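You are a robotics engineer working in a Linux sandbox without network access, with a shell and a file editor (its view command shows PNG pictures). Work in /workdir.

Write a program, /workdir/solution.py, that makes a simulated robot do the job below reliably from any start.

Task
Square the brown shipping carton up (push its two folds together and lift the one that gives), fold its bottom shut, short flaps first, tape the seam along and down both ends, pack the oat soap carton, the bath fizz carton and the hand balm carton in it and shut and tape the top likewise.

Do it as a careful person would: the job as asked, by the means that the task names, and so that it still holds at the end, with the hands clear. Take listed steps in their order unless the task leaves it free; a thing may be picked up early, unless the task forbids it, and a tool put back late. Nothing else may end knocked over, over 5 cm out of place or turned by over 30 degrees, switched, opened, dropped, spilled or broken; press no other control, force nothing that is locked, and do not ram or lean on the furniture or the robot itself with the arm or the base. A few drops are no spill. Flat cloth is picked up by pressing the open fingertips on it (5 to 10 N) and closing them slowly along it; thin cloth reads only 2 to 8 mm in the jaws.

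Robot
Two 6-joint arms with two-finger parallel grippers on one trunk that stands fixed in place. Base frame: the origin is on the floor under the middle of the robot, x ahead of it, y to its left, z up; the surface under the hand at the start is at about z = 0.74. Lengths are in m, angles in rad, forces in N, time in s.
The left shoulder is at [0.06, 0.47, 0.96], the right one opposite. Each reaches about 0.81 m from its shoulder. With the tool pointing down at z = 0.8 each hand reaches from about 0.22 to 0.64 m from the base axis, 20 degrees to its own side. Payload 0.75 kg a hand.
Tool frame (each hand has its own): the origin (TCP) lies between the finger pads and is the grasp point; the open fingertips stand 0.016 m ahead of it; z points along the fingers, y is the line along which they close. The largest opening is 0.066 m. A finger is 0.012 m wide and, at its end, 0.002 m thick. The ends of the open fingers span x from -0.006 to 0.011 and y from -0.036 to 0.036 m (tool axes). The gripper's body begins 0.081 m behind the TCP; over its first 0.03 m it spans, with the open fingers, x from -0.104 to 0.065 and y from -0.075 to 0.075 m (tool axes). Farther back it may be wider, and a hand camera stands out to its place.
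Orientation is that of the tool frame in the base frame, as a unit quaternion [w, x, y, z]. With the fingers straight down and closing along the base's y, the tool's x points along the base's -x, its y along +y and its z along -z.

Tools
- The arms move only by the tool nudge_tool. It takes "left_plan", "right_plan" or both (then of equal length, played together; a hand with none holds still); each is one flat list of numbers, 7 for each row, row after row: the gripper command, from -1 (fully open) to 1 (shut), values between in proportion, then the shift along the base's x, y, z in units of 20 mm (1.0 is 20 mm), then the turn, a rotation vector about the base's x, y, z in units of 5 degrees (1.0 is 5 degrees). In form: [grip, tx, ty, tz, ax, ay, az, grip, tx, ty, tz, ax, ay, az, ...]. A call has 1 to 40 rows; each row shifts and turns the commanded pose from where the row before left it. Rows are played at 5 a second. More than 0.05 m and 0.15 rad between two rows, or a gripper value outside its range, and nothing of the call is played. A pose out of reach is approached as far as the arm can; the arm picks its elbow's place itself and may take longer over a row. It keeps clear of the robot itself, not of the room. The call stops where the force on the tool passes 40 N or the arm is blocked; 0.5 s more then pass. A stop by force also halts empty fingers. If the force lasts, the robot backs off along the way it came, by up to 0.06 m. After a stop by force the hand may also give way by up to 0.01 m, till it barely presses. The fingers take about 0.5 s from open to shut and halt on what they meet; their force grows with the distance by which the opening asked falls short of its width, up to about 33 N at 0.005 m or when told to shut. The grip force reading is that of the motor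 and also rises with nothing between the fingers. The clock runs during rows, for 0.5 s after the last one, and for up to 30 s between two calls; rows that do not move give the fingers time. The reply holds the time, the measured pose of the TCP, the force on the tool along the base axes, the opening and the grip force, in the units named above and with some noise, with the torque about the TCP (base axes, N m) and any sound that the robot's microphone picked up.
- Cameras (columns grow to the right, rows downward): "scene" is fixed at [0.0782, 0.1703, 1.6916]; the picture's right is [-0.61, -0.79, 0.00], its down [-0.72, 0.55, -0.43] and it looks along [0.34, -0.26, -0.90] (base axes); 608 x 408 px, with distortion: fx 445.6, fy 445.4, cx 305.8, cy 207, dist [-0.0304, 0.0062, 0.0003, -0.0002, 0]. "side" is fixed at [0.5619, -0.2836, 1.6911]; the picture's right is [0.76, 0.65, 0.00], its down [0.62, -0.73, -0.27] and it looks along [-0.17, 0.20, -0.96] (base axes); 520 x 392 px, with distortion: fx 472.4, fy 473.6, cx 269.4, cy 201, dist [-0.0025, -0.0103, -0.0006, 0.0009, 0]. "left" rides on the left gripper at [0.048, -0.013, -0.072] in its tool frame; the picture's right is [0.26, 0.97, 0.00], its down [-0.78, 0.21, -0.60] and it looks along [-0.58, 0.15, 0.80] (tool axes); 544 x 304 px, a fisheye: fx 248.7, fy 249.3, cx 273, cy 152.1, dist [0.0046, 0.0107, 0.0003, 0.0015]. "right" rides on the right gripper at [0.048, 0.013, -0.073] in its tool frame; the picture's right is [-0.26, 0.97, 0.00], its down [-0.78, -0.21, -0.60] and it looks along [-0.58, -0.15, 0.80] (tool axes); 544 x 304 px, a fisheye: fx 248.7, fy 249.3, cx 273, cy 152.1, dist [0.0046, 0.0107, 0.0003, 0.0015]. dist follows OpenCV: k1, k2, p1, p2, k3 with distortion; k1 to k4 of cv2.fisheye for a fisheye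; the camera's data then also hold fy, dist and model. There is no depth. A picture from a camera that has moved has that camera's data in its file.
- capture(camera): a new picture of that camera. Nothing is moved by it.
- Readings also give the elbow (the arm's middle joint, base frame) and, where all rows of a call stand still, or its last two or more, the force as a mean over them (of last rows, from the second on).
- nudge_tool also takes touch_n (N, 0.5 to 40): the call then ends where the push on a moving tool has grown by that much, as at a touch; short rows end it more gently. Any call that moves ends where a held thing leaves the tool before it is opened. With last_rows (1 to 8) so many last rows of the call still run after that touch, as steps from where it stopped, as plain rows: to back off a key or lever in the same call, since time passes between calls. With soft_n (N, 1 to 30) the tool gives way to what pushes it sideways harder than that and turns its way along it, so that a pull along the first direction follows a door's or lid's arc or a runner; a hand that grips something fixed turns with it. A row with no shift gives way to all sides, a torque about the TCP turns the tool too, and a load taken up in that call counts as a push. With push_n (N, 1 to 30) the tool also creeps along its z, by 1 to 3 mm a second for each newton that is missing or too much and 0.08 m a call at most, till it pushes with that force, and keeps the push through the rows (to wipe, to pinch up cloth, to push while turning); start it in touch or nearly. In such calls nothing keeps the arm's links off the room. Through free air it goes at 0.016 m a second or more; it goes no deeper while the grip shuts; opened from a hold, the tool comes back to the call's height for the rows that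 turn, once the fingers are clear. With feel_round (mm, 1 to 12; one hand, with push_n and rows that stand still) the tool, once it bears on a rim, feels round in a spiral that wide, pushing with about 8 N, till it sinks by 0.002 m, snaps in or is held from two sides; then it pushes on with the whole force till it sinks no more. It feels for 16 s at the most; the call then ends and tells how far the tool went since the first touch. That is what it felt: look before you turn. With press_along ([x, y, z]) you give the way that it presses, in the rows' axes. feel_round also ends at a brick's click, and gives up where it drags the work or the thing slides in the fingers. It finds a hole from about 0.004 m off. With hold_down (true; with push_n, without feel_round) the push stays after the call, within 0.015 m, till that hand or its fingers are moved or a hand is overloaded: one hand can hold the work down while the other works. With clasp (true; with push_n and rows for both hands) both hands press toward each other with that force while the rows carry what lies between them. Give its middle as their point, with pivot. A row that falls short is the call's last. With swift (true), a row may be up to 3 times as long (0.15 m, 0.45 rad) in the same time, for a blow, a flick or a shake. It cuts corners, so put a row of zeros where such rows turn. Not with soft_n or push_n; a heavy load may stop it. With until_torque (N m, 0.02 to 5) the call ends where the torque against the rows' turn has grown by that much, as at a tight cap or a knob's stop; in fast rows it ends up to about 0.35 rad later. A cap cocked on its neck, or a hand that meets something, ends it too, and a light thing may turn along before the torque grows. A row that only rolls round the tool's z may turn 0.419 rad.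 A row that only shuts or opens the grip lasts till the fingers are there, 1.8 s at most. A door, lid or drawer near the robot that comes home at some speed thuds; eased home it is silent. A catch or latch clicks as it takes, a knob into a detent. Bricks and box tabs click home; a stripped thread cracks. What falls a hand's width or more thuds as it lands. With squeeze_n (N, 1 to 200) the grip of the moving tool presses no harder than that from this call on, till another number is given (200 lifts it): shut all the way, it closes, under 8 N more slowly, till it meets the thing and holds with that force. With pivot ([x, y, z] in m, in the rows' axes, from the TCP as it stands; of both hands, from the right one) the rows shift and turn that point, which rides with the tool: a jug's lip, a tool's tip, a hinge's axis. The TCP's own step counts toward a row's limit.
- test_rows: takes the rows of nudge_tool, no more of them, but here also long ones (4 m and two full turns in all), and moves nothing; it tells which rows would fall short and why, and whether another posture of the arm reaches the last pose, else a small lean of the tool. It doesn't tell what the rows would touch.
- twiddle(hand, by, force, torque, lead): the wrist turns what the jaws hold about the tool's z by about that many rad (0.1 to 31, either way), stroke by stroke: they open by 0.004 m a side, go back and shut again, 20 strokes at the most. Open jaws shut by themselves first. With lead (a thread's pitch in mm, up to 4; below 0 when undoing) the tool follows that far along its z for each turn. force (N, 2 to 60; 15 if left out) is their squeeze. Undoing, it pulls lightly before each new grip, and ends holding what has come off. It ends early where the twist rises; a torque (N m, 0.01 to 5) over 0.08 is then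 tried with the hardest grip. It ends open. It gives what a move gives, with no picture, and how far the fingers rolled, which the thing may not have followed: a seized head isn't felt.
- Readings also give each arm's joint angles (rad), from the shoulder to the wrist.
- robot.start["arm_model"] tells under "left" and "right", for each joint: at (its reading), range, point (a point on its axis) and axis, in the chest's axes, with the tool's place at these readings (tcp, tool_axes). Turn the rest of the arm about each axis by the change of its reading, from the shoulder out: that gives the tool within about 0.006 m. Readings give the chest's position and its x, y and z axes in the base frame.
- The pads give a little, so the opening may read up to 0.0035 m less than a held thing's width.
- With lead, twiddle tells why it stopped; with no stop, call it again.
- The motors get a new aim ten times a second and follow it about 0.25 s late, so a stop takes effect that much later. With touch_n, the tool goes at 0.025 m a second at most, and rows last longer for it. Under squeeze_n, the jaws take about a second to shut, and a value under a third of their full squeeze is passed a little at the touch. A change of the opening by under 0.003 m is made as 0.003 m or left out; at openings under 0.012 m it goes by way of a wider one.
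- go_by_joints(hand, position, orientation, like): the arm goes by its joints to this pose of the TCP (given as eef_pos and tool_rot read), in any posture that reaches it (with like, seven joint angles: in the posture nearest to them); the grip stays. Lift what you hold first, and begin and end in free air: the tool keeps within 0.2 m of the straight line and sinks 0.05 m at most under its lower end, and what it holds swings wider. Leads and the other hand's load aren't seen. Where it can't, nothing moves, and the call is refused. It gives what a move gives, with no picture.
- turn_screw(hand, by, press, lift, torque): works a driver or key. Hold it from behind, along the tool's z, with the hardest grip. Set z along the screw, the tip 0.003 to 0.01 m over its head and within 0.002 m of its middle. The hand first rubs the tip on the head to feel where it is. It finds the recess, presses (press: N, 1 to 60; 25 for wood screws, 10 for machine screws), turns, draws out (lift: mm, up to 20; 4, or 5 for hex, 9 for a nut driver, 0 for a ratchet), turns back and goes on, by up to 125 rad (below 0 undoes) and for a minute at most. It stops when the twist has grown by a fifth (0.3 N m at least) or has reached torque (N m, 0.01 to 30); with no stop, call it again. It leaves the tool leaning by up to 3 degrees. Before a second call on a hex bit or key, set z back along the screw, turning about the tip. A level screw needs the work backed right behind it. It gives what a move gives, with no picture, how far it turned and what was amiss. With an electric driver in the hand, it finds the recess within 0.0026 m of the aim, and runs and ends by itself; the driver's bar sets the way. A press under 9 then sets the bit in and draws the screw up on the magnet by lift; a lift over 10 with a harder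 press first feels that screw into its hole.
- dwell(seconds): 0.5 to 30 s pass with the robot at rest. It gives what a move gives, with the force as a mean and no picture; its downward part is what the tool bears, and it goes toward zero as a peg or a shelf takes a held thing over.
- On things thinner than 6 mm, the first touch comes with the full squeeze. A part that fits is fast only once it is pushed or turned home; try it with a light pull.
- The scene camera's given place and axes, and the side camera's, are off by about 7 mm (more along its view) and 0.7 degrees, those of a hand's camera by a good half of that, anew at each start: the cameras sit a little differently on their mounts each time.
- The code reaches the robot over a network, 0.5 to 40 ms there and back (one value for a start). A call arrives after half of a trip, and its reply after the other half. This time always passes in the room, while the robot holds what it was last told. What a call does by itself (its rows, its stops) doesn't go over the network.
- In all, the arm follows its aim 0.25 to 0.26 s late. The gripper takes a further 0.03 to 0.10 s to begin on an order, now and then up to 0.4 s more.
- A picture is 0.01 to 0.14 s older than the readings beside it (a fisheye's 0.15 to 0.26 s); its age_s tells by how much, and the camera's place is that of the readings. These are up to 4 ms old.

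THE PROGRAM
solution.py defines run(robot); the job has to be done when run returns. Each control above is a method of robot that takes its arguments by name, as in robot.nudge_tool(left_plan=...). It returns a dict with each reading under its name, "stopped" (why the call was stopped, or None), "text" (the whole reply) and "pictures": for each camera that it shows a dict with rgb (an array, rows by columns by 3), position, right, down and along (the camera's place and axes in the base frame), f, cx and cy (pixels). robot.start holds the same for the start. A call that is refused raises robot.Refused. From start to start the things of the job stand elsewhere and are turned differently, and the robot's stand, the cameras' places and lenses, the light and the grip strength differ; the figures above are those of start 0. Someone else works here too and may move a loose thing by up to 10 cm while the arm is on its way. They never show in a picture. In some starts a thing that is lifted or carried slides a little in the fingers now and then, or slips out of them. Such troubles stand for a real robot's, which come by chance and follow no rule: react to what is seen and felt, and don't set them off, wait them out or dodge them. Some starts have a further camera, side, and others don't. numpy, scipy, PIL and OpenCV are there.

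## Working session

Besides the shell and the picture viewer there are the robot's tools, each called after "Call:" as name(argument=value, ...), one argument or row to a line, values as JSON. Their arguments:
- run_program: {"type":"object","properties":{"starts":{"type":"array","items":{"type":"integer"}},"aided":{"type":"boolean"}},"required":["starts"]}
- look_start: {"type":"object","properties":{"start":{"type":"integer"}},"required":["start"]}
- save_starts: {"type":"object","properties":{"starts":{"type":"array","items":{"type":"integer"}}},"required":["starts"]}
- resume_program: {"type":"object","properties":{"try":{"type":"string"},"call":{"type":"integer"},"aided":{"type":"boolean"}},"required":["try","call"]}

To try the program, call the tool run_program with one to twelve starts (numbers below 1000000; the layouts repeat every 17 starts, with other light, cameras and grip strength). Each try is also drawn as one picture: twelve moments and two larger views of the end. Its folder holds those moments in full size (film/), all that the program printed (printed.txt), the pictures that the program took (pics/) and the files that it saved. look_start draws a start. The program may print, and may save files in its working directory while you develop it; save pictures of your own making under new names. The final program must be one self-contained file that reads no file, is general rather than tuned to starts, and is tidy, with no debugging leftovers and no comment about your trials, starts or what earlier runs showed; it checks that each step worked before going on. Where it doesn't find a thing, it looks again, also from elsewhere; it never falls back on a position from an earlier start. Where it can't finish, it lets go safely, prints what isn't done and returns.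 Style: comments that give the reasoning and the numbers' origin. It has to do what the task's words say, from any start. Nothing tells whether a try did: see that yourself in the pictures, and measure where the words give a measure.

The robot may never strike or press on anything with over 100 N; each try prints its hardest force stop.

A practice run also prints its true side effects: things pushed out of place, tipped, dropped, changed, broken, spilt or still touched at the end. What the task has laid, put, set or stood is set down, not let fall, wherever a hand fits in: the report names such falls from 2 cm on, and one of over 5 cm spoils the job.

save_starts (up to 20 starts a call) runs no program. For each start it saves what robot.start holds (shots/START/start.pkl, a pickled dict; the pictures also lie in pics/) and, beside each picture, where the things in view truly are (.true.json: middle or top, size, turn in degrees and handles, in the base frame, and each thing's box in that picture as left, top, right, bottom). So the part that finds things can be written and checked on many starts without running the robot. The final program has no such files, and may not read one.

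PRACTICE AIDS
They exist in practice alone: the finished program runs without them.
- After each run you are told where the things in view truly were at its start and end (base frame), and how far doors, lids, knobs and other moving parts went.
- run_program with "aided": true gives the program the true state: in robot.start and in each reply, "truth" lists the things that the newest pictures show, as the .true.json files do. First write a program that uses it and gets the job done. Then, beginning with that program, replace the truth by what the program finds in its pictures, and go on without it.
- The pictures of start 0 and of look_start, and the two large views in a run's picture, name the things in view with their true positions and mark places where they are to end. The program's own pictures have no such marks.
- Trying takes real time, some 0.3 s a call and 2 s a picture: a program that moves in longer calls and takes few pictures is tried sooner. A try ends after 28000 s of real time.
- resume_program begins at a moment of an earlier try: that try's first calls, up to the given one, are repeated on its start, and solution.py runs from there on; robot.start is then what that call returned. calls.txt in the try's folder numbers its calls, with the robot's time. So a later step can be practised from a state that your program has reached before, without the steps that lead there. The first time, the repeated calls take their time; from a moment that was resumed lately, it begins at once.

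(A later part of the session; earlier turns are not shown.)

```bash
cd /workdir && cat src/64_flaps.py src/66_taping.py
```

```text
# ======================================================================================
# Folding the flaps. Aims are given in the frame of the carton's mouth, at the hinges' height.
# Opposite flaps are pushed at the same time, so that the light carton stays where it is.
# ======================================================================================

LEVEL = 78 * DEG  # a flap that reads more than this is down; the pictures err by up to 10 degrees


def on_flap(hinge, out, angle, radius, off, force):
    """A point `off` a flap's outer face and a force square onto it, at an angle in degrees."""
    along = np.cos(angle * DEG) * Z - np.sin(angle * DEG) * out
    normal = np.cos(angle * DEG) * out + np.sin(angle * DEG) * Z
    return hinge + radius * along + off * normal, -force * normal


def at_short_flap(arm, angle, off=0.003, force=0.0, gap=None, radius=0.05):
    """The inner finger on the flap. The outer one passes down just outside the end wall."""
    gap = gap or np.interp(angle, (100, 130), (WIDEST, 0.054))
    out, R = arm.side * X, slanted(90 + 90 * arm.side, 22, 90 * arm.side)
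    point, push = on_flap(HALF_LENGTH * out - UNDER * Z, out, angle, radius, off, force)
    return Aim(point + gap / 2 * R[:, 1] * np.sign(R[:, 1] @ out), R, gap, push)


def tucking(cell):
    return [Way(arm, [at_short_flap(arm, 0, 0.03, radius=0.11), *(at_short_flap(arm, angle, 0.015) for angle in (0, 60, 130)),
                      at_short_flap(arm, 90, 0.06)], spins=EITHER_WAY) for arm in cell.arms]


def at_long_flap(arm, angle, off=0.006, force=0.0, radius=0.055):
    """The left hand, shut, has the far flap. The right one's open fingers keep the carton straight."""
    out = -arm.side * Y
    point, push = on_flap(HALF_WIDTH * out, out, angle, radius, off, force)
    return Aim(point, slanted(90, 28, 180), WIDEST, push) if arm.side > 0 else Aim(point, slanted(-55, 35), 0, push)


# The left hand astride the seam, holding both flaps for the tape to begin; then waiting
# aside; then pinning the carton beside the tape.
ASTRIDE = Aim(vec(-0.04, 0, CARD / 2), slanted(-35, 35), WIDEST)
ASIDE = Aim(vec(-0.01, 0.12, 0.06), slanted(-70, 48), 0.05)
PINNING = ASIDE.but(tip=vec(0.005, 0.051, CARD / 2))


def folding(cell):
    after = {cell.left: [ASTRIDE, ASTRIDE.shifted(0.04 * Z), ASIDE, PINNING], cell.right: []}
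    return [Way(arm, [at_long_flap(arm, 0, 0.035, radius=0.1), *(at_long_flap(arm, angle, 0.015) for angle in (0, 45, 90)),
                      *after[arm]]) for arm in cell.arms]


def at_the_mouth(cell, ways):
    """The same ways in the carton's own frame."""
    return [replace(way, aims=[aim.shifted(cell.carton.rim * Z) for aim in way.aims]) for way in ways]


def closing_needs(cell):
    return Needs(at_the_mouth(cell, [taping(cell), *folding(cell), *tucking(cell)]),
                 cell.carton.frame.local(cell.carton.outline()), on_table(0.36, -0.13, -32 * DEG))


def stand_at_the_mouth(cell, ways):
    stance = stand_by(cell, *at_the_mouth(cell, ways))
    stance.site = cell.carton.mouth
    return stance


def tuck(cell):
    """Fold the short flaps in so far that they spring back to level, where they let the long ones pass.

    They come back by 60 to 70 degrees. So from 130 degrees on, each hand pinches its flap against
    the end wall: first to a gap that means 160 degrees, and if that proves too little, closer.
    """
    for closest in 0.022, 0.016, 0.011:
        stance = stand_at_the_mouth(cell, tucking(cell))
        stance.move({arm: at_short_flap(arm, 0, 0.016) for arm in cell.arms}, rest=2)
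        cell.trim(*cell.arms)
        for angles in (0, 10, 20, 30, 45), (60, 75, 90), (100, 110, 120, 130):
            stance.move({arm: [at_short_flap(arm, angle, force=min(4, angle / 5)) for angle in angles] for arm in cell.arms},
                        step=0.005, rest=2)
            cell.trim(*cell.arms, tries=1, within=0.004)
        for angle, gap in zip((140, 148, 155, 160), np.geomspace(0.046, closest, 4)):
            stance.move({arm: at_short_flap(arm, angle, gap=gap) for arm in cell.arms}, step=0.004, rest=3, squeeze_n=12)
        stance.move({arm: at_short_flap(arm, 130) for arm in cell.arms}, step=0.006, rest=2)
        stance.move({way.arm: [at_short_flap(way.arm, 90, 0.02), way.aims[-1], way.aims[0]] for way in tucking(cell)}, step=0.01)
        locate(cell, cell.carton.but(flaps=TUCKED))
        if cell.carton.flaps[:2].min() > LEVEL:
            return
    raise Trouble("the short flaps do not stay down")


def fold(cell):
    """Fold the long flaps down. They spring back, so the left hand stays on them."""
    left, right = cell.arms
    stance = stand_at_the_mouth(cell, folding(cell))
    stance.move({arm: at_long_flap(arm, 0, 0.014) for arm in cell.arms}, rest=2)
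    cell.trim(left, right)
    for angles in (0, 8, 16), (23, 30), (40, 50), (60, 70), (80, 90):
        stance.move({arm: [at_long_flap(arm, angle, force=np.clip((angle - rest) / 3, 0, 6)) for angle in angles]
                     for arm, rest in zip((right, left), cell.carton.flaps[2:] / DEG)}, step=0.005, rest=2)
        cell.trim(left, right, tries=1, within=0.003)
    for arm in cell.arms:
        arm.bias = np.zeros(6)
    # The right hand shuts to make room, and pins the carton while the left one slides astride.
    stance.move({right: at_long_flap(right, 90, CARD / 2, 4, 0.047).but(gap=0), left: at_long_flap(left, 90, force=5)}, step=0.004, rest=2)
    stance.move({right: at_long_flap(right, 90, CARD / 2, 12, 0.047).but(gap=0)})
    lightly = ASTRIDE.but(push=-4 * Z).shifted(0.004 * Z)
    stance.move({left: [lightly.but(gap=0).shifted(vec(0.01, 0.02, 0)), lightly.but(gap=0.04), lightly]}, step=0.004, turn=3 * DEG, rest=2)
    cell.trim(left, tries=3, within=0.006, only=stance.site.R @ Y, at_most=0.04)  # the sliding finger drags
    left.bias = np.zeros(6)
    stance.move({left: ASTRIDE.but(push=-14 * Z)}, rest=2)
    cell.bear(left, Z)
    stance.move({right: [at_long_flap(right, 90, 0.02, 0, 0.04).but(gap=0),
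                         at_long_flap(right, 90, 0.1, radius=-0.02).shifted(0.06 * X)]}, step=0.012)
    cell.note_carton(cell.carton.but(flaps=SHUT))
    locate(cell, cell.carton)
    if cell.carton.flaps[2:].min() < LEVEL:
        raise Trouble("a long flap is not down")
# ======================================================================================
# The tape gun. Gripped at the front of its handle, it swings down between the pads until
# the handle meets the hand's bracket. So it stands upright under a slanting hand.
# ======================================================================================

def gun_grip(droop, along=0.0, across=0.0, deeper=0.0):
    """The gun's frame in the tool's axes, by its droop in degrees and its shift in the fingers."""
    R = Ry(-droop * DEG) @ Rx(np.pi)
    return Frame(-R @ vec(along - 0.185, HANDLE[1] + across, -0.017 - deeper), R)


FLAT, DROOP = 3, 49  # degrees: as the gun is picked up, and at the stop
HANGING = gun_grip(DROOP)
GUN_POINTS = np.vstack([*(block.skin() for block in gun_blocks(BASE)[1:]), ROLL_RIMS[:, 0]])


def drawing_in(arm, tip):
    """From far out, the shoulder cannot lift the gun straight up. This step brings it within 0.34 m."""
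    back = (arm.shoulder - tip) * (1, 1, 0)
    return unit(back) * np.clip(length(back) - 0.34, 0, 0.16)


def at_the_gun(cell, site, hanging=(DROOP,)):
    """The way in the lying gun's frame, from above down to the grip. On the last part of it the
    gun's nose rests on the table and the gun turns in the fingers."""
    def aim(tilt, droop, up=0.0):
        hand = Frame(up * Z, Ry(tilt * DEG)) @ gun_grip(droop, *hanging[1:]).inverse()
        return Aim(hand.p, hand.R)

    turning = [aim(tilt, FLAT + (hanging[0] - FLAT) * (tilt / 28) ** 1.5, 0.0001 * tilt) for tilt in (28, 21, 14, 7, 0)]
    inward = drawing_in(cell.right, site(*turning[-1].tip)) @ site.R
    return Way(cell.right, [aim(28, hanging[0], 0.06).shifted(inward), *turning], (0, 6, -6, 12, -12), touches=("tape gun",))


def spot_gun(cell):
    near, views = cell.things["tape gun"][0].frame.p, []
    target = near
    for reach in 0.21, 0.3, 0.4, 0.5:
        for _ in range(2):
            views += cell.look(cell.right, target, 0.2 + 0.4 * reach, views)
        gun = find_gun(views, near, reach, GUN_RESTS)
        if gun:
            return cell.note_gun(on_table(*gun.p[:2], gun.yaw, GUN_HEIGHT) if gun.R[2, 2] > 0.5 else gun)
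        red = patches(painted(views, "red"), near, reach + 0.1, TABLE + 0.045)
        target = red[0].mean(0) if red else near
    raise Trouble("cannot find the tape gun")


def take_gun(cell, grip, put_back):
    """Shut the fingers on the handle. Half the full squeeze lets the gun's own weight turn it into `grip`."""
    right = cell.right
    cell.trim(right)
    cell.grip(right, 0, squeeze_n=16)
    if not 0.015 < right.gap < 0.028:
        raise Trouble("the fingers missed the tape gun's handle")
    del cell.things["tape gun"]
    right.cargo, right.held, right.put_back = "tape gun", grip.world(GUN_POINTS), put_back


def hold_gun(cell):
    """See how the gun sits in the hand, and from now on aim with its roller."""
    right, view = cell.right, View(cell, cell.right)
    shape, images = np.vstack([GUN_SHAPE, ROLL_RIMS]), tones([view])
    # First as it usually settles; then as if it had slid along the pads or partly out of them.
    guesses = [(48 + 450 * out, along, 0.002, 0.002 - out) for out in (0, 0.007, 0.013) for along in (0.003, -0.006, 0.012)]
    numbers, found, _ = max((fit(lambda *n: (view.hand @ gun_grip(*n)).world(shape), guess, (2, 0.005, 0.001, 0.004), images, (12, 8, 5, 3))
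                             for guess in guesses), key=lambda result: result[1])
    cell.hanging = numbers if found > 0.33 else guesses[0]
    grip = gun_grip(*cell.hanging)
    right.contact, right.load, right.held = grip.p, (grip(*GUN_MIDDLE), GUN_WEIGHT), grip.world(GUN_POINTS)
    if found <= 0.33 or abs(numbers[0] - DROOP) > 10 or length(numbers[1:]) > 0.018:
        raise Trouble("the tape gun does not sit well in the hand")
    return grip


def fetch_gun(cell):
    right = cell.right
    spot_gun(cell)
    way = at_the_gun(cell, cell.gun)
    grasp = way.aims[-1].but(gap=0.05)
    stance = Stance(cell, cell.gun, replace(way, aims=[grasp.shifted(0.09 * Z), *way.aims[::-1]]))
    still_there(View(cell, right), cell.gun, GUN_SHAPE, "tape gun")
    stance.move({right: grasp.shifted(0.04 * Z)}, rest=2)
    cell.trim(right)
    stance.move({right: grasp}, step=0.005, rest=2, touch_n=A_TOUCH)
    take_gun(cell, HANGING, partial(return_gun, cell))
    cell.home, cell.hanging = cell.home or cell.gun, (DROOP,)
    stance.move({right: way.aims[::-1]}, step=0.008, rest=5)
    cell.grip(right, 0, squeeze_n=200)
    hold_gun(cell)


def leave_gun(cell, site):
    """Let go of the gun, which is some 10 mm over the table. It may have slid in the fingers,
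    so the way down ends at the touch."""
    right = cell.right
    with suppress(Trouble):
        cell.move({right: right.aim.shifted(-0.014 * Z)}, step=0.0015, touch_n=A_TOUCH)
    right.forget_held()
    cell.note_gun(site)
    cell.grip(right, 0.05)
    cell.move({right: right.aim.shifted(0.09 * Z)}, step=0.012)
    spot_gun(cell)


def return_gun(cell):
    """Lay the gun down where it belongs, and see that it lies there."""
    right, way = cell.right, at_the_gun(cell, cell.home, cell.hanging)
    _, style, bend = cell.judge(way, cell.home)
    aims = [aim.within(cell.home, *style) for aim in way.aims]
    cell.travel({cell.left: parked(cell.left), right: (aims[0], bend)})
    cell.trim(right, tries=1)
    cell.move({right: aims[1:3]}, step=0.008, rest=0)
    right.contact, right.load = np.zeros(3), NO_LOAD
    cell.move({right: [*aims[3:-1], aims[-1].shifted(0.01 * Z)]}, step=0.006, rest=2)
    leave_gun(cell, cell.home)
    # Half of the 5 cm and 30 degrees that count as out of place, since the gun is used twice.
    if length(cell.gun(*GUN_MIDDLE) - cell.home(*GUN_MIDDLE)) < 0.024 and abs(wrapped(cell.gun.yaw - cell.home.yaw)) < 14 * DEG:
        cell.home = None


def tidy_gun(cell):
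    fetch_gun(cell)
    return_gun(cell)


def roller_at(u, z, lean=0.0, push=(0, 0), grip=HANGING):
    """The aim that has the roller there, over the seam. The gun leans (degrees) toward -u."""
    hand = Frame(vec(u, 0, z), Ry((90 - lean) * DEG) @ Rx(90 * DEG)) @ grip.inverse()
    return Aim(hand.p, hand.R, 0.0, vec(push[0], 0, push[1]))


# On the far wall the gun leans so far that the roll clears the carton's edge, and the blade
# the tape. They meet at a lean of about 48 degrees, or 54 if the gun gives in the fingers.
LEANING = 60


def taping(cell):
    stages = ((0.17, -0.03, 0), (0.145, -0.05, 0), (0.126, 0.016, 0), (0, 0.016, 0), (-0.1, 0.016, 0), (-0.1, 0.016, 25),
              (-0.1, 0.016, LEANING), (-0.13, -0.05, LEANING), (-0.145, -0.055, 40), (-0.145, 0.03, 30))
    return Way(cell.right, [roller_at(*stage) for stage in stages], touches=("carton", "tape gun"),
               held=HANGING.world(GUN_POINTS), load=(HANGING(*GUN_MIDDLE), GUN_WEIGHT))


def stand_off(cell):
    """Have the gun upright beside the carton. Between lying and upright the hand makes half a
    turn, and the heavy gun is swung best over open table, low down and near the shoulder."""
    right, first = cell.right, taping(cell).aims[0].within(cell.carton.mouth)
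    heading = -10 * DEG  # from the shoulder; any nearer to the carton, the gun's nose would graze it
    R = Rz(heading - np.arctan2(*(first.tip - right.shoulder)[1::-1])) @ first.R
    tip = right.shoulder + 0.37 * Rz(heading) @ X - R @ right.load[0]
    way = Way(right, [Aim(vec(*tip[:2], TABLE + 0.06 - (right.held @ R[2]).min()), R)], touches=(), held=right.held, load=right.load)
    if cell.judge(way, BASE)[0] > 0.5:
        Stance(cell, BASE, way)


def run_tape(cell):
    """Roll the tape up one end wall, along the seam and down the other end wall, and cut it.

    It sticks only where the roller has pressed it with some 5 N; more than that from the side
    pries the jaws open. The left hand weighs the carton down against this force.
    """
    left, right = cell.arms
    stance = Stance(cell, cell.carton.mouth, taping(cell))
    stance.styles[left] = 0, 0
    grip, wall, top = hold_gun(cell), END + ROLLER, CARD / 2 + ROLLER
    pressed = wall - 0.011  # where the roller reads when it presses, as the gun gives in the fingers
    # Under load the gun can only swing away from its stop, toward -v. More than 15 mm beside
    # the seam the tape tears off, so each further strip is aimed a little differently.
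    aside = (0.004, 0.011, 0.004, 0.016, -0.003)[cell.strips[cell.carton.posture] % 5] * Y
    cell.strips[cell.carton.posture] += 1

    def lead(arm, aims, onward=(), bearing=None, step=0.005):
        # A lag is made up for in the `onward` directions alone: tape does not wind back, and a
        # slack loop gets under the blade. Until it is cut, the tape ties the gun to the carton.
        # So the stroke goes on after a hitch, and the pictures tell afterwards how it came out.
        try:
            stance.move({arm: aims}, step=step, turn=(2.5 if arm is right else 5) * DEG, rest=2)
            for direction in onward:
                if arm.miss[:3] @ stance.site.R @ direction > 0.003:
                    cell.trim(arm, tries=1, only=stance.site.R @ direction)
            if bearing is not None:
                cell.bear(arm, stance.site.R @ bearing, tries=2 if bearing is Z else 1)
        except Trouble as trouble:
            if right.held is None:
                raise
            print(f"While taping: {trouble}")
            return False
        return True

    def roll_to(*stages, **options):
        return lead(right, [roller_at(*stage, grip=grip).shifted(aside) for stage in stages], **options)

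    stance.move({right: roller_at(wall + 0.02, -0.052, grip=grip).shifted(aside), left: ASTRIDE.but(push=-20 * Z)}, step=0.005, rest=2)
    cell.trim(right)
    cell.sounds, unloaded = "", right.bias
    roll_to((wall, -0.052), (pressed, -0.048, 0, (-4.8, 0)), bearing=X)
    roll_to((pressed, -0.04, 0, (-4.8, 2)), (pressed, -0.003, 0, (-4.5, 2)), onward=[Z])
    # A roller that presses on a corner jumps off it to either side, so corners are taken lightly.
    # If it still slips back down the wall, it comes down farther in.
    for inset in 0.02, 0.035, 0.05:
        roll_to((wall, top + 0.004, 0, (-2, 2)), onward=[Z])
        right.bias = np.r_[unloaded[:2], right.bias[2:]]  # what the wall took must not carry it too far in
        roll_to((END - inset, top + 0.004, 0, (-1, 0)), onward=[-X, X])
        lead(left, ASTRIDE.but(push=-13 * Z))
        if roll_to((END - inset, top, 0, (-1, -8)), bearing=Z):
            break
    roll_to((0.045, top, 0, (-2, -8)), onward=[-X], bearing=Z)
    if "rip" not in cell.sounds:
        raise Trouble("the tape was not heard to unwind")

    # These 60 mm of tape keep the flaps down, so the left hand can let the gun pass. It has to be
    # back before the roller nears the far end, where the tape's pull would tip the carton.
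    lead(left, [ASTRIDE, ASTRIDE.shifted(0.04 * Z)], step=0.01)
    left.bias = np.zeros(6)
    lead(left, ASIDE, step=0.015)
    roll_to((-0.047, top, 0, (-2, -8)), onward=[-X], bearing=Z)
    lead(left, [PINNING.shifted(0.01 * Z), PINNING, PINNING.but(push=-12 * Z)], bearing=Z, step=0.008)
    roll_to((-0.086, top, 0, (-2, -8)), *((-0.088, top, lean, (0, -7)) for lean in np.linspace(10, LEANING, 6)), bearing=Z)
    roll_to((0.009 - END, top, LEANING, (-1, -7)), onward=[-X])
    z = np.clip(stance.site.local(right.frame(*grip.p))[2], -0.02, top - 0.003)  # lower if it has jumped off
    roll_to((-wall - 0.002, z, LEANING, (-1, 0)), onward=[-X])
    lead(left, PINNING.but(push=-20 * Z))
    z = min(z, -0.002)
    roll_to((-wall - 0.002, z, LEANING, (0, -1)), onward=[-Z])
    roll_to((-pressed, z, LEANING, (4.3, -1)), bearing=X, step=0.002)
    roll_to((-pressed, -0.041, LEANING, (4.3, -2)), onward=[-Z])

    # Raising the handle brings the blade down on the taut tape. Any lower on the wall, the
    # roll would meet the carton's edge first; in case it still does, the second try is higher.
    cell.sounds = ""
    for z, lean in itertools.product((-0.043, -0.031), range(53, 28, -3)):
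        roll_to((-pressed, z, lean, (3.5, -2)))
        if "snap" in cell.sounds:
            break
    roll_to((-wall, z, lean), (-0.145, -0.055, min(lean, 43)), (-0.145, 0.06, 30), step=0.012)
    lead(left, [PINNING, PINNING.shifted(0.05 * Z)], step=0.01)
    if "snap" not in cell.sounds:
        raise Trouble("the tape was not heard to be cut")


def tape_holds(cell):
    """Whether stuck tape covers the seam and goes down both end walls."""
    mouth, views = cell.carton.mouth, []
    for cone in 0.35, 0.6, 0.6:  # glare can bleach it from one side
        for arm in cell.arms:
            views += cell.look(arm, mouth(arm.side * 0.07, 0, 0), 0.25, views, mouth.R @ vec(arm.side, 0, 1.1), cone)
        if tape_seen(views, mouth).all():
            return True
    print("The tape does not cover the seam and both ends.")
    return False
```

```bash
cd /workdir && cat src/67_rescue.py src/50_things.py
```

```text
# ======================================================================================
# Getting the tape gun back after a fall
# ======================================================================================

def graspable(cell):
    return cell.gun.R[2, 2] > 0.5 and cell.judge(at_the_gun(cell, cell.gun), cell.gun)[0] > 0.05


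def gun_astray(cell):
    """Whether the gun has come down where it cannot be gripped for work, or toward the carton's place."""
    return cell.home is not None and not (
        graspable(cell) and cell.gun.world(GUN_POINTS)[:, 1].max() < cell.home.world(GUN_POINTS)[:, 1].max() + 0.06)


def tip_over(cell):
    """The gun stands on edge. It topples once the roll's top has gone 35 mm: onto its plate, if
    the hand can get to the other side, or else onto its back."""
    site = on_table(*cell.gun(*ROLL)[:2], cell.gun.yaw)
    stages = (0.05, 0.17), (0.05, 0.093), (-0.035, 0.093), (-0.025, 0.17)
    ways = [Way(cell.right, [Aim(vec(0, side * v, z), slanted(-90 * side, 30)) for v, z in stages],
                (*SWIVELS, -45, 45, -70, 70, -90, 90), EITHER_WAY, ("tape gun",)) for side in (1, -1)]
    way = max(ways, key=lambda way: min(0.2, cell.judge(way, site)[0]))
    Stance(cell, site, way).move({cell.right: way.aims[1:]}, step=0.006)
    spot_gun(cell)


def dragging_gun(cell):
    """A way for the fingertips, pressed on the gun's middle, to draw it toward open table; None
    if that gains less than 5 cm. The more the hand slants, the farther out it reaches."""
    right, points, others = cell.right, cell.gun.world(GUN_POINTS), cell.blocks("tape gun", "table")
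    top = vec(*cell.gun(*GUN_MIDDLE)[:2], TABLE + 0.053)
    # There it can be gripped by either end, whichever way it points.
    wanted = vec(right.shoulder[0] + 0.41, cell.home(*GUN_MIDDLE)[1], top[2]) - top + cell.random.normal(size=3) * (0.015, 0.015, 0)
    heading = np.arctan2(*(top - right.shoulder)[1::-1]) / DEG
    room, choices = min(0.03, clearance(points, others) - 0.002), []
    for scatter in np.linspace(0, 0.1, 60):
        step = wanted + scatter * cell.random.normal(size=3) * (1, 1, 0)
        gain = length(wanted) - length(wanted - step)
        if gain > 0.05 and all(clearance(points + part * step, others) > room for part in np.linspace(0.2, 1, 5)):
            for slant in 0, 14, 28, 40:
                touch = Aim(top, slanted(heading, slant), 0.03)
                press = touch.but(push=-9 * Z)
                aims = [touch.shifted(0.06 * Z), touch.shifted(0.015 * Z), touch, press,
                        press.shifted(step), touch.shifted(step), touch.shifted(step + 0.06 * Z)]
                way = Way(right, aims, (0, -20, 20), EITHER_WAY, ("tape gun",))
                ease = cell.judge(way, BASE, 0.6, 0)[0]
                choices += [(min(ease, 0.6) + gain - slant / 1000, way)] * bool(ease > 0)
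    return max(choices, key=lambda choice: choice[0])[1] if choices else None


def drag_gun(cell, way):
    right, stance = cell.right, Stance(cell, BASE, way)
    stance.move({right: way.aims[1]}, rest=2)
    cell.trim(right)
    stance.move({right: way.aims[2:4]}, step=0.005, rest=2)
    cell.bear(right, Z, tries=1)
    stance.move({right: way.aims[4:]}, step=0.008)
    cell.note_gun(Frame(cell.gun.p + way.aims[4].tip - way.aims[3].tip, cell.gun.R))
    spot_gun(cell)


def tail_grip(droop, spin):
    """The gun's frame in the tool's axes when it is pinched 37 mm from its tail. It hangs at a
    droop of 90 degrees, and lies on its back at 180."""
    R = Rz(spin * DEG) @ Ry(-droop * DEG) @ Rx(np.pi)
    return Frame(-R @ vec(-0.255, HANDLE[1], 0) - 0.013 * Z, R)


def laying_down(cell, spin):
    """The way, in the lying gun's frame, that stands the hanging gun on its nose and lowers its tail.
    The slanting hand holds it some 25 degrees off plumb, so that it folds the right way."""
    nose = vec(0.008, 0, -GUN_HEIGHT)

    def aim(tilt, up=0.0):
        gun = Frame(nose + up * Z, Ry(tilt * DEG)) @ Frame(-nose, np.eye(3))
        hand = gun @ tail_grip(1.6 * tilt, spin).inverse()
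        return Aim(hand.p, hand.R)

    return Way(cell.right, [aim(64, 0.05), aim(64, 0.01), *(aim(tilt) for tilt in (56, 44, 30, 15, 0))],
               touches=("tape gun",), load=(np.zeros(3), GUN_WEIGHT))


def lay_down(cell, way, site):
    right, stance = cell.right, Stance(cell, site, way)
    stance.move({right: way.aims[1:4]}, step=0.008, rest=0)
    right.load = NO_LOAD
    stance.move({right: [*way.aims[4:-1], way.aims[-1].shifted(0.01 * Z)]}, step=0.008, rest=2)
    leave_gun(cell, site)


def turn_over(cell):
    """The gun lies on its back, or points so that it cannot be gripped for work. Lift it by
    its tail until it hangs, and lay it down on its plate near where it belongs."""
    right, choices = cell.right, []
    for spin, slant in itertools.product(EITHER_WAY, (0, 20, -20, 35, -35)):
        hand, plumb = (cell.gun @ tail_grip(180 * (cell.gun.R[2, 2] < 0) + angle, spin).inverse() for angle in (slant, 0))
        pinch, near = Aim(hand.p, hand.R, 0.05), Aim(hand.p + drawing_in(right, hand.p), plumb.R)
        way = Way(right, [pinch.shifted(0.07 * Z), pinch, near.shifted(0.06 * Z), near.shifted(0.3 * Z)], touches=("tape gun",))
        choices.append((min(1, cell.judge(way, BASE)[0]) - abs(slant) / 100, way, spin))
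    _, lifting, spin = max(choices, key=lambda choice: choice[0])
    laying, sites = laying_down(cell, spin), []
    for scatter in np.linspace(0, 1, 200):
        x, y, yaw = scatter * cell.random.normal(size=3) * (0.06, 0.08, 30 * DEG)
        site = cell.home @ Frame(vec(x, y, 0), np.eye(3)) @ Frame(GUN_MIDDLE, Rz(yaw)) @ Frame(-GUN_MIDDLE, np.eye(3))
        room = clearance(site.world(GUN_POINTS), cell.blocks("tape gun", "table")) / 0.04
        sites.append((min(room, 0.8, cell.judge(laying, site)[0], cell.judge(at_the_gun(cell, site), site)[0]) - length(vec(x, y)), site))
    ease, site = max(sites, key=lambda choice: choice[0])
    if ease < -0.1:
        raise Trouble("there is no place to lay the tape gun down")
    stance = Stance(cell, BASE, lifting)
    stance.move({right: lifting.aims[1].shifted(0.03 * Z)}, rest=2)
    cell.trim(right)
    stance.move({right: lifting.aims[1]}, step=0.005, rest=2, touch_n=A_TOUCH)
    take_gun(cell, tail_grip(90, spin), partial(lay_down, cell, laying, site))
    stance.move({right: lifting.aims[2:]}, step=0.01, rest=5)
    cell.grip(right, 0, squeeze_n=200)
    right.load = laying.load
    lay_down(cell, laying, site)


def rescue_gun(cell):
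    """One step toward having the gun on its plate, about where it belongs."""
    if abs(cell.gun.R[2, 2]) < 0.5:
        return tip_over(cell)
    way = dragging_gun(cell)
    if way:
        drag_gun(cell, way)
    elif graspable(cell):
        tidy_gun(cell)
    else:
        turn_over(cell)
# ======================================================================================
# The things on the table. Their sizes were measured in calibrated pictures.
# ======================================================================================

# The carton's frame lies on the table under its middle: u (x) runs along its length, away
# from the left arm, and v (y) across it. Sizes are between the middles of the walls.
HALF_LENGTH, HALF_WIDTH, DEPTH, FLAP, CARD = 0.112, 0.077, 0.101, 0.076, 0.0035
UNDER = 0.004        # the short flaps hinge this much lower, to go under the long ones
RIGHT_FOLD = 0.26    # u of the flat carton's far fold; its near one is at -END
END = HALF_LENGTH + CARD / 2  # u of an end wall's outer face
# Flap angles from upright, inward: the short ones at -u and +u, the long ones at -v and +v.
OPEN, TUCKED, SHUT = DEG * vec(0, 0, 0, 0), DEG * vec(90, 90, 0, 0), DEG * vec(90, 90, 90, 90)
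FALLEN = "bottom near", "bottom far"  # on its side, with its taped bottom toward -v or +v


def flat_shape():
    """The border of the upper layer: a short and a long wall, with slots between their flaps."""
    half = 0.001 * vec((-113, 0, 6), (-113, 50, 6), (-109, 50, 6), (-109, 123.5, 6), (38, 123.5, 11),
                       (38, 51, 11), (42, 51, 12), (42, 126.5, 12), (256, 126.5, 12), (256, 50, 12),
                       (260, 50, 12), (260, 0, 12))
    return np.vstack([border(half), border(half * (1, -1, 1))])


def tube_shape(upper, lower):
    """The squared carton about its middle, with the flaps at both ends folded as given.
    A crease that was never folded does not show, so there the flap is part of its wall."""
    plates = []
    for side in -1, 1:
        for long, out, along, half in ((0, side * X, Y, HALF_LENGTH), (1, side * Y, X, HALF_WIDTH)):
            width, rise = HALF_LENGTH + HALF_WIDTH - half, DEPTH / 2 - UNDER * (1 - long)
            corner, ends = half * out - width * along, []
            for up, angles in (Z, upper), (-Z, lower):
                angle = angles[2 * long + (side > 0)]
                ends.append((rise if angle else rise + FLAP) * up)
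                if angle:
                    plates.append(plate(corner + rise * up + 0.002 * along, (2 * width - 0.004) * along,
                                        FLAP * (np.cos(angle) * up - np.sin(angle) * out)))
            plates.append(plate(corner + ends[1], 2 * width * along, ends[0] - ends[1]))
    return np.array(plates)


@dataclass(frozen=True)
class Carton:
    """Where the carton is and how far the work on it has got."""

    frame: Frame
    posture: str = "flat"  # then "lying" (squared), "bottom up" and "upright"; or one of FALLEN
    flaps: np.ndarray = field(default_factory=OPEN.copy)  # those at its upper end
    skew: float = 0.0      # how far its end walls, going up or toward +v, lean toward +u
    taped: bool = False    # at its upper end, so that no flap shows

    def but(self, **changes):
        return replace(self, **changes)

    @property
    def lies(self):
        return self.posture in ("lying", *FALLEN)

    @property
    def rim(self):
        """Height of the upper long flaps' hinges; bottom up, it stands on its top flaps."""
        return DEPTH + (FLAP if self.posture == "bottom up" else CARD)

    @property
    def mouth(self):
        return self.frame @ Frame(self.rim * Z, np.eye(3))

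    @property
    def bottom(self):
        """The frame of its bottom, once that is shut; z points outward."""
        v, z, turn = {"bottom up": (0, self.rim, 0), "upright": (0, CARD, 180), "bottom near": (-DEPTH / 2, HALF_WIDTH, 90),
                      "bottom far": (DEPTH / 2, HALF_WIDTH, -90)}[self.posture]
        return self.frame @ Frame(vec(0, v, z), Rx(turn * DEG))

    def shape(self):
        if self.posture == "flat":
            return flat_shape()
        leaning = np.array([X, Rz(-self.skew) @ Y, Z])
        if self.taped:
            size = vec(2 * END, 2 * HALF_WIDTH + CARD, self.rim + CARD / 2)
            return cuboid(size, size * Z / 2) @ leaning
        shape = tube_shape(SHUT if self.posture == "bottom near" else self.flaps,
                           SHUT if self.posture in ("bottom far", "upright") else OPEN)
        if self.lies:
            return (shape + HALF_WIDTH * Y) @ leaning @ Rx(90 * DEG).T + CARD / 2 * Z
        return shape @ leaning + (self.rim - DEPTH / 2) * Z

    def outline(self):
        """Points along all its edges."""
        shape = self.frame.world(self.shape())
        return points_on(shape, *stations(shape, 0.02))[0]

    def blocks(self):
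        corners = self.shape().reshape(-1, 3)
        return [Block(corners.min(0) - CARD / 2, corners.max(0) + CARD / 2, self.frame)]


def fit_carton(views, guess, spread):
    """The carton as the views show it, the share of its edges found, the doubt about its place,
    and its height error. `spread` is how far off the guess may be."""
    def carton_at(x, y, yaw, height, skew, *flaps):
        return guess.but(frame=on_table(x, y, yaw, height), skew=skew, flaps=flaps * np.sign(guess.flaps))

    def shape_at(*numbers):
        carton = carton_at(*numbers)
        return carton.frame.world(carton.shape())

    (x, y, yaw, height, *angles), found, doubt = fit(
        shape_at, (*guess.frame.p[:2], guess.frame.yaw, 0, guess.skew, *guess.flaps),
        (spread, spread, 5 * spread, 0.003, 10 * spread, *[6 * DEG] * 4), tones(views), (16, 12, 8, 5, 3, 2.5))
    return carton_at(x, y, yaw, 0, *angles), found, doubt[:2].max(), height


def find_carton(views, expected, reach=0.12, turn=36 * DEG):
    """The carton near where it is expected, the share of its edges found, and its height error."""
    yaws = expected.frame.yaw + np.arange(-turn, turn + DEG, 3 * DEG)
    carton, found, doubt, height = max((fit_carton(views, expected.but(frame=on_table(*place)), 0.01) for place
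                                        in likely_places(expected.shape(), views, expected.frame.p, reach, yaws)),
                                       key=lambda result: result[1])
    # One face alone can fit well and still leave the place open.
    return carton, found * (doubt < 0.0015), height


def tape_seen(views, end):
    """For spots along the seam of that end of the carton, and 30 mm down both end walls: whether
    any view shows stuck tape there. It is a deeper orange than the card on either side of it."""
    def shows(view, spot, normal):
        across = end.world(spot + np.outer((-0.008, 0, 0.008, -0.05, -0.042, 0.042, 0.05), Y))
        (warmth,), (valid,) = view.read(view.warmth, view.pixels(across)[None])
        return (unit(view.eye.p - across[1]) @ end.R @ normal > 0.15 and valid[:3].all() and valid[3:].any()
                and np.median(warmth[:3]) - np.median(warmth[3:][valid[3:]]) > 0.2)

    spots = [(vec(side * END, 0, -down), side * X) for side in (-1, 1) for down in (0.01, 0.02, 0.03)]
    spots += [(vec(u, 0, CARD / 2), Z) for u in np.linspace(-0.1, 0.1, 11)]
    return np.array([any(shows(view, *spot) for view in views) for spot in spots])


# The goods: name, colour of the pack, size. They lie on a board 8 mm thick.
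GOODS = {"oat soap carton": ("yellow", vec(0.086, 0.052, 0.032)),
         "bath fizz carton": ("purple", vec(0.104, 0.048, 0.040)),
         "hand balm carton": ("teal", vec(0.128, 0.038, 0.034))}
BOARD = vec(0.18, 0.24, 0.008)


def find_good(views, name, near, reach, floor=TABLE, behind=()):
    """A pack as a block with its long side along x, or None. It may have tipped on its side."""
    colour, size = GOODS[name]
    images, results = painted(views, colour), []
    for patch in patches(images, near, reach, floor + 0.02)[:2]:
        middle = patch.mean(0)
        along = np.linalg.svd(patch - middle, full_matrices=False)[2][0]
        for sides, turn in itertools.product((size, size[[0, 2, 1]]), (0, 35 * DEG, -35 * DEG)):
            def shape_at(*numbers):
                return on_table(*numbers).world(cuboid(sides))

            spread = (0.02, 0.02, 20 * DEG, 0.004)
            guess = (*middle[:2], np.arctan2(along[1], along[0]) + turn, floor - TABLE + sides[2] / 2)
            numbers, outline, _ = fit(shape_at, guess, spread, images, (20, 12, 8, 5, 3), behind)
            numbers, edges, _ = fit(shape_at, numbers, spread, tones(views), (3, 2.5), behind)
            if outline > 0.3 and edges > 0.5:
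                results.append((outline + edges, Block(-sides / 2, sides / 2, on_table(*numbers))))
            if outline + edges > 1.3:
                break
    return max(results, key=lambda result: result[0])[1] if results else None


def find_board(views, goods):
    """The board under the goods, which lie in a row across it."""
    middle = np.mean([good.frame.p for good in goods], 0)
    shape = plate(BOARD * (-0.5, -0.5, 1), BOARD * X, BOARD * Y)[None]
    cover = np.vstack([good.frame.world(cuboid(2 * good.half)) for good in goods])
    fits = [fit(lambda *numbers: on_table(*numbers).world(shape), place, (0.01, 0.01, 3 * DEG), tones(views),
                (8, 5, 3), cover) for place in likely_places(shape, views, middle, 0.06, np.arange(0, 180, 4) * DEG, 2)]
    return Block(BOARD * (-0.5, -0.5, 0), BOARD * (0.5, 0.5, 1), on_table(*max(fits, key=lambda r: r[1])[0]))


# The tape gun's frame: origin in the middle of its roller, x toward its nose, y toward the
# roll, z along the roller. It lies on its side, with z up.
ROLLER, ROLL = 0.012, vec(-0.1048, 0.0593, 0)
HANDLE, HANDLE_SIZE = vec(-0.2283, 0.0308, 0), vec(0.127, 0.019, 0.0275)
GUN_HEIGHT, GUN_WEIGHT, GUN_MIDDLE = 0.028, 4.5, vec(-0.115, 0.045, 0)
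ROLL_RIMS = np.vstack([ring(0.054, ROLL + 0.026 * Z), ring(0.054, ROLL - 0.024 * Z)])
GUN_SHAPE = np.vstack([ring(0.054, ROLL + 0.026 * Z), ring(0.0365, ROLL + 0.0275 * Z), cuboid(HANDLE_SIZE, HANDLE)])
SIDE_PLATE = border(0.001 * vec(*((x, y, -28) for x, y in ((-179, 15), (-179, 71), (-71, 71), (8, 0), (-1, -10), (-40, 0), (-179, 15)))))
# How it can come to rest: on its side plate; after a fall also on the roll's face, or on edge,
# on the roll's rim and the handle's tail. For each, its turn, its handle's height, and what shows.
GUN_RESTS = ((np.eye(3), GUN_HEIGHT, GUN_SHAPE),
             (Ry(-3.5 * DEG) @ Rx(np.pi), 0.021, np.vstack([cuboid(HANDLE_SIZE, HANDLE), SIDE_PLATE, ROLL_RIMS[25:35]])),
             (Ry(-22 * DEG) @ Rx(-np.pi / 2), 0.033, np.vstack([cuboid(HANDLE_SIZE, HANDLE), SIDE_PLATE[3:], ROLL_RIMS[np.r_[12:23, 36:47]]])))


def gun_blocks(frame):
    return [Block(ROLL - (0.052, 0.052, 0.028), ROLL + (0.052, 0.052, 0.029), frame),
            Block(vec(-0.175, -0.002, -0.028), vec(-0.05, 0.06, -0.022), frame),  # side plate
            Block(vec(-0.05, -0.012, -0.028), vec(0.012, 0.03, 0.027), frame),    # tape, roller and blade
            Block(HANDLE - HANDLE_SIZE / 2, HANDLE + HANDLE_SIZE / 2, frame)]


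def find_gun(views, near, reach, rests=GUN_RESTS[:1]):
    """The frame of the gun as it lies, or None. The red handle and hub give the first guess."""
    results = []
    for patch in patches(painted(views, "red"), near, reach, TABLE + 0.045)[:3]:
        middle = patch.mean(0)
        _, extent, (along, *_) = np.linalg.svd(patch - middle, full_matrices=False)
        for turn, (R, height, shape) in itertools.product((0, np.pi), rests) if extent[0] > 2 * extent[1] else ():
            def frame_at(*numbers):
                return on_table(*numbers) @ Frame(-R @ HANDLE, R)

            guess = *middle[:2], np.arctan2(along[1], along[0]) + turn, height
            numbers, found, _ = fit(lambda *n: frame_at(*n).world(shape), guess, (0.015, 0.015, 6 * DEG, 0.003),
                                    tones(views), (16, 12, 8, 5, 3, 2.5))
            frame = frame_at(*numbers)
            if found > 0.55 and patches(painted(views, "orange"), frame(*ROLL), 0.04, frame(*ROLL)[2] + 0.017):
                results.append((found, frame))
    return max(results, key=lambda result: result[0])[1] if results else None


def find_leaflet(points, random):
    """The instruction sheet that leans behind the work: the steep plane with the most features."""
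    points = points[(np.abs(points - (0.75, -0.2, TABLE + 0.15)) < (0.3, 0.45, 0.13)).all(1)]
    trios = points[random.integers(len(points), size=(400, 3))]
    normals = unit(np.cross(trios[:, 1] - trios[:, 0], trios[:, 2] - trios[:, 0]) + 1e-12)
    near = np.abs(normals @ points.T - (normals * trios[:, 0]).sum(1)[:, None]) < 0.004
    face = points[near[np.argmax(near.sum(1) * (np.abs(normals[:, 2]) < 0.8))]]
    back = np.linalg.svd(face - face.mean(0), full_matrices=False)[2][2]
    frame = Frame(face.mean(0), axes_from(back * np.sign(back[0]), Z))
    low, high = np.percentile(frame.local(face), (0.5, 99.5), axis=0)
    return Block(vec(low[0] - 0.05, low[1] - 0.025, -0.002), vec(high[0] + 0.03, high[1] + 0.025, 0.1), frame)
```

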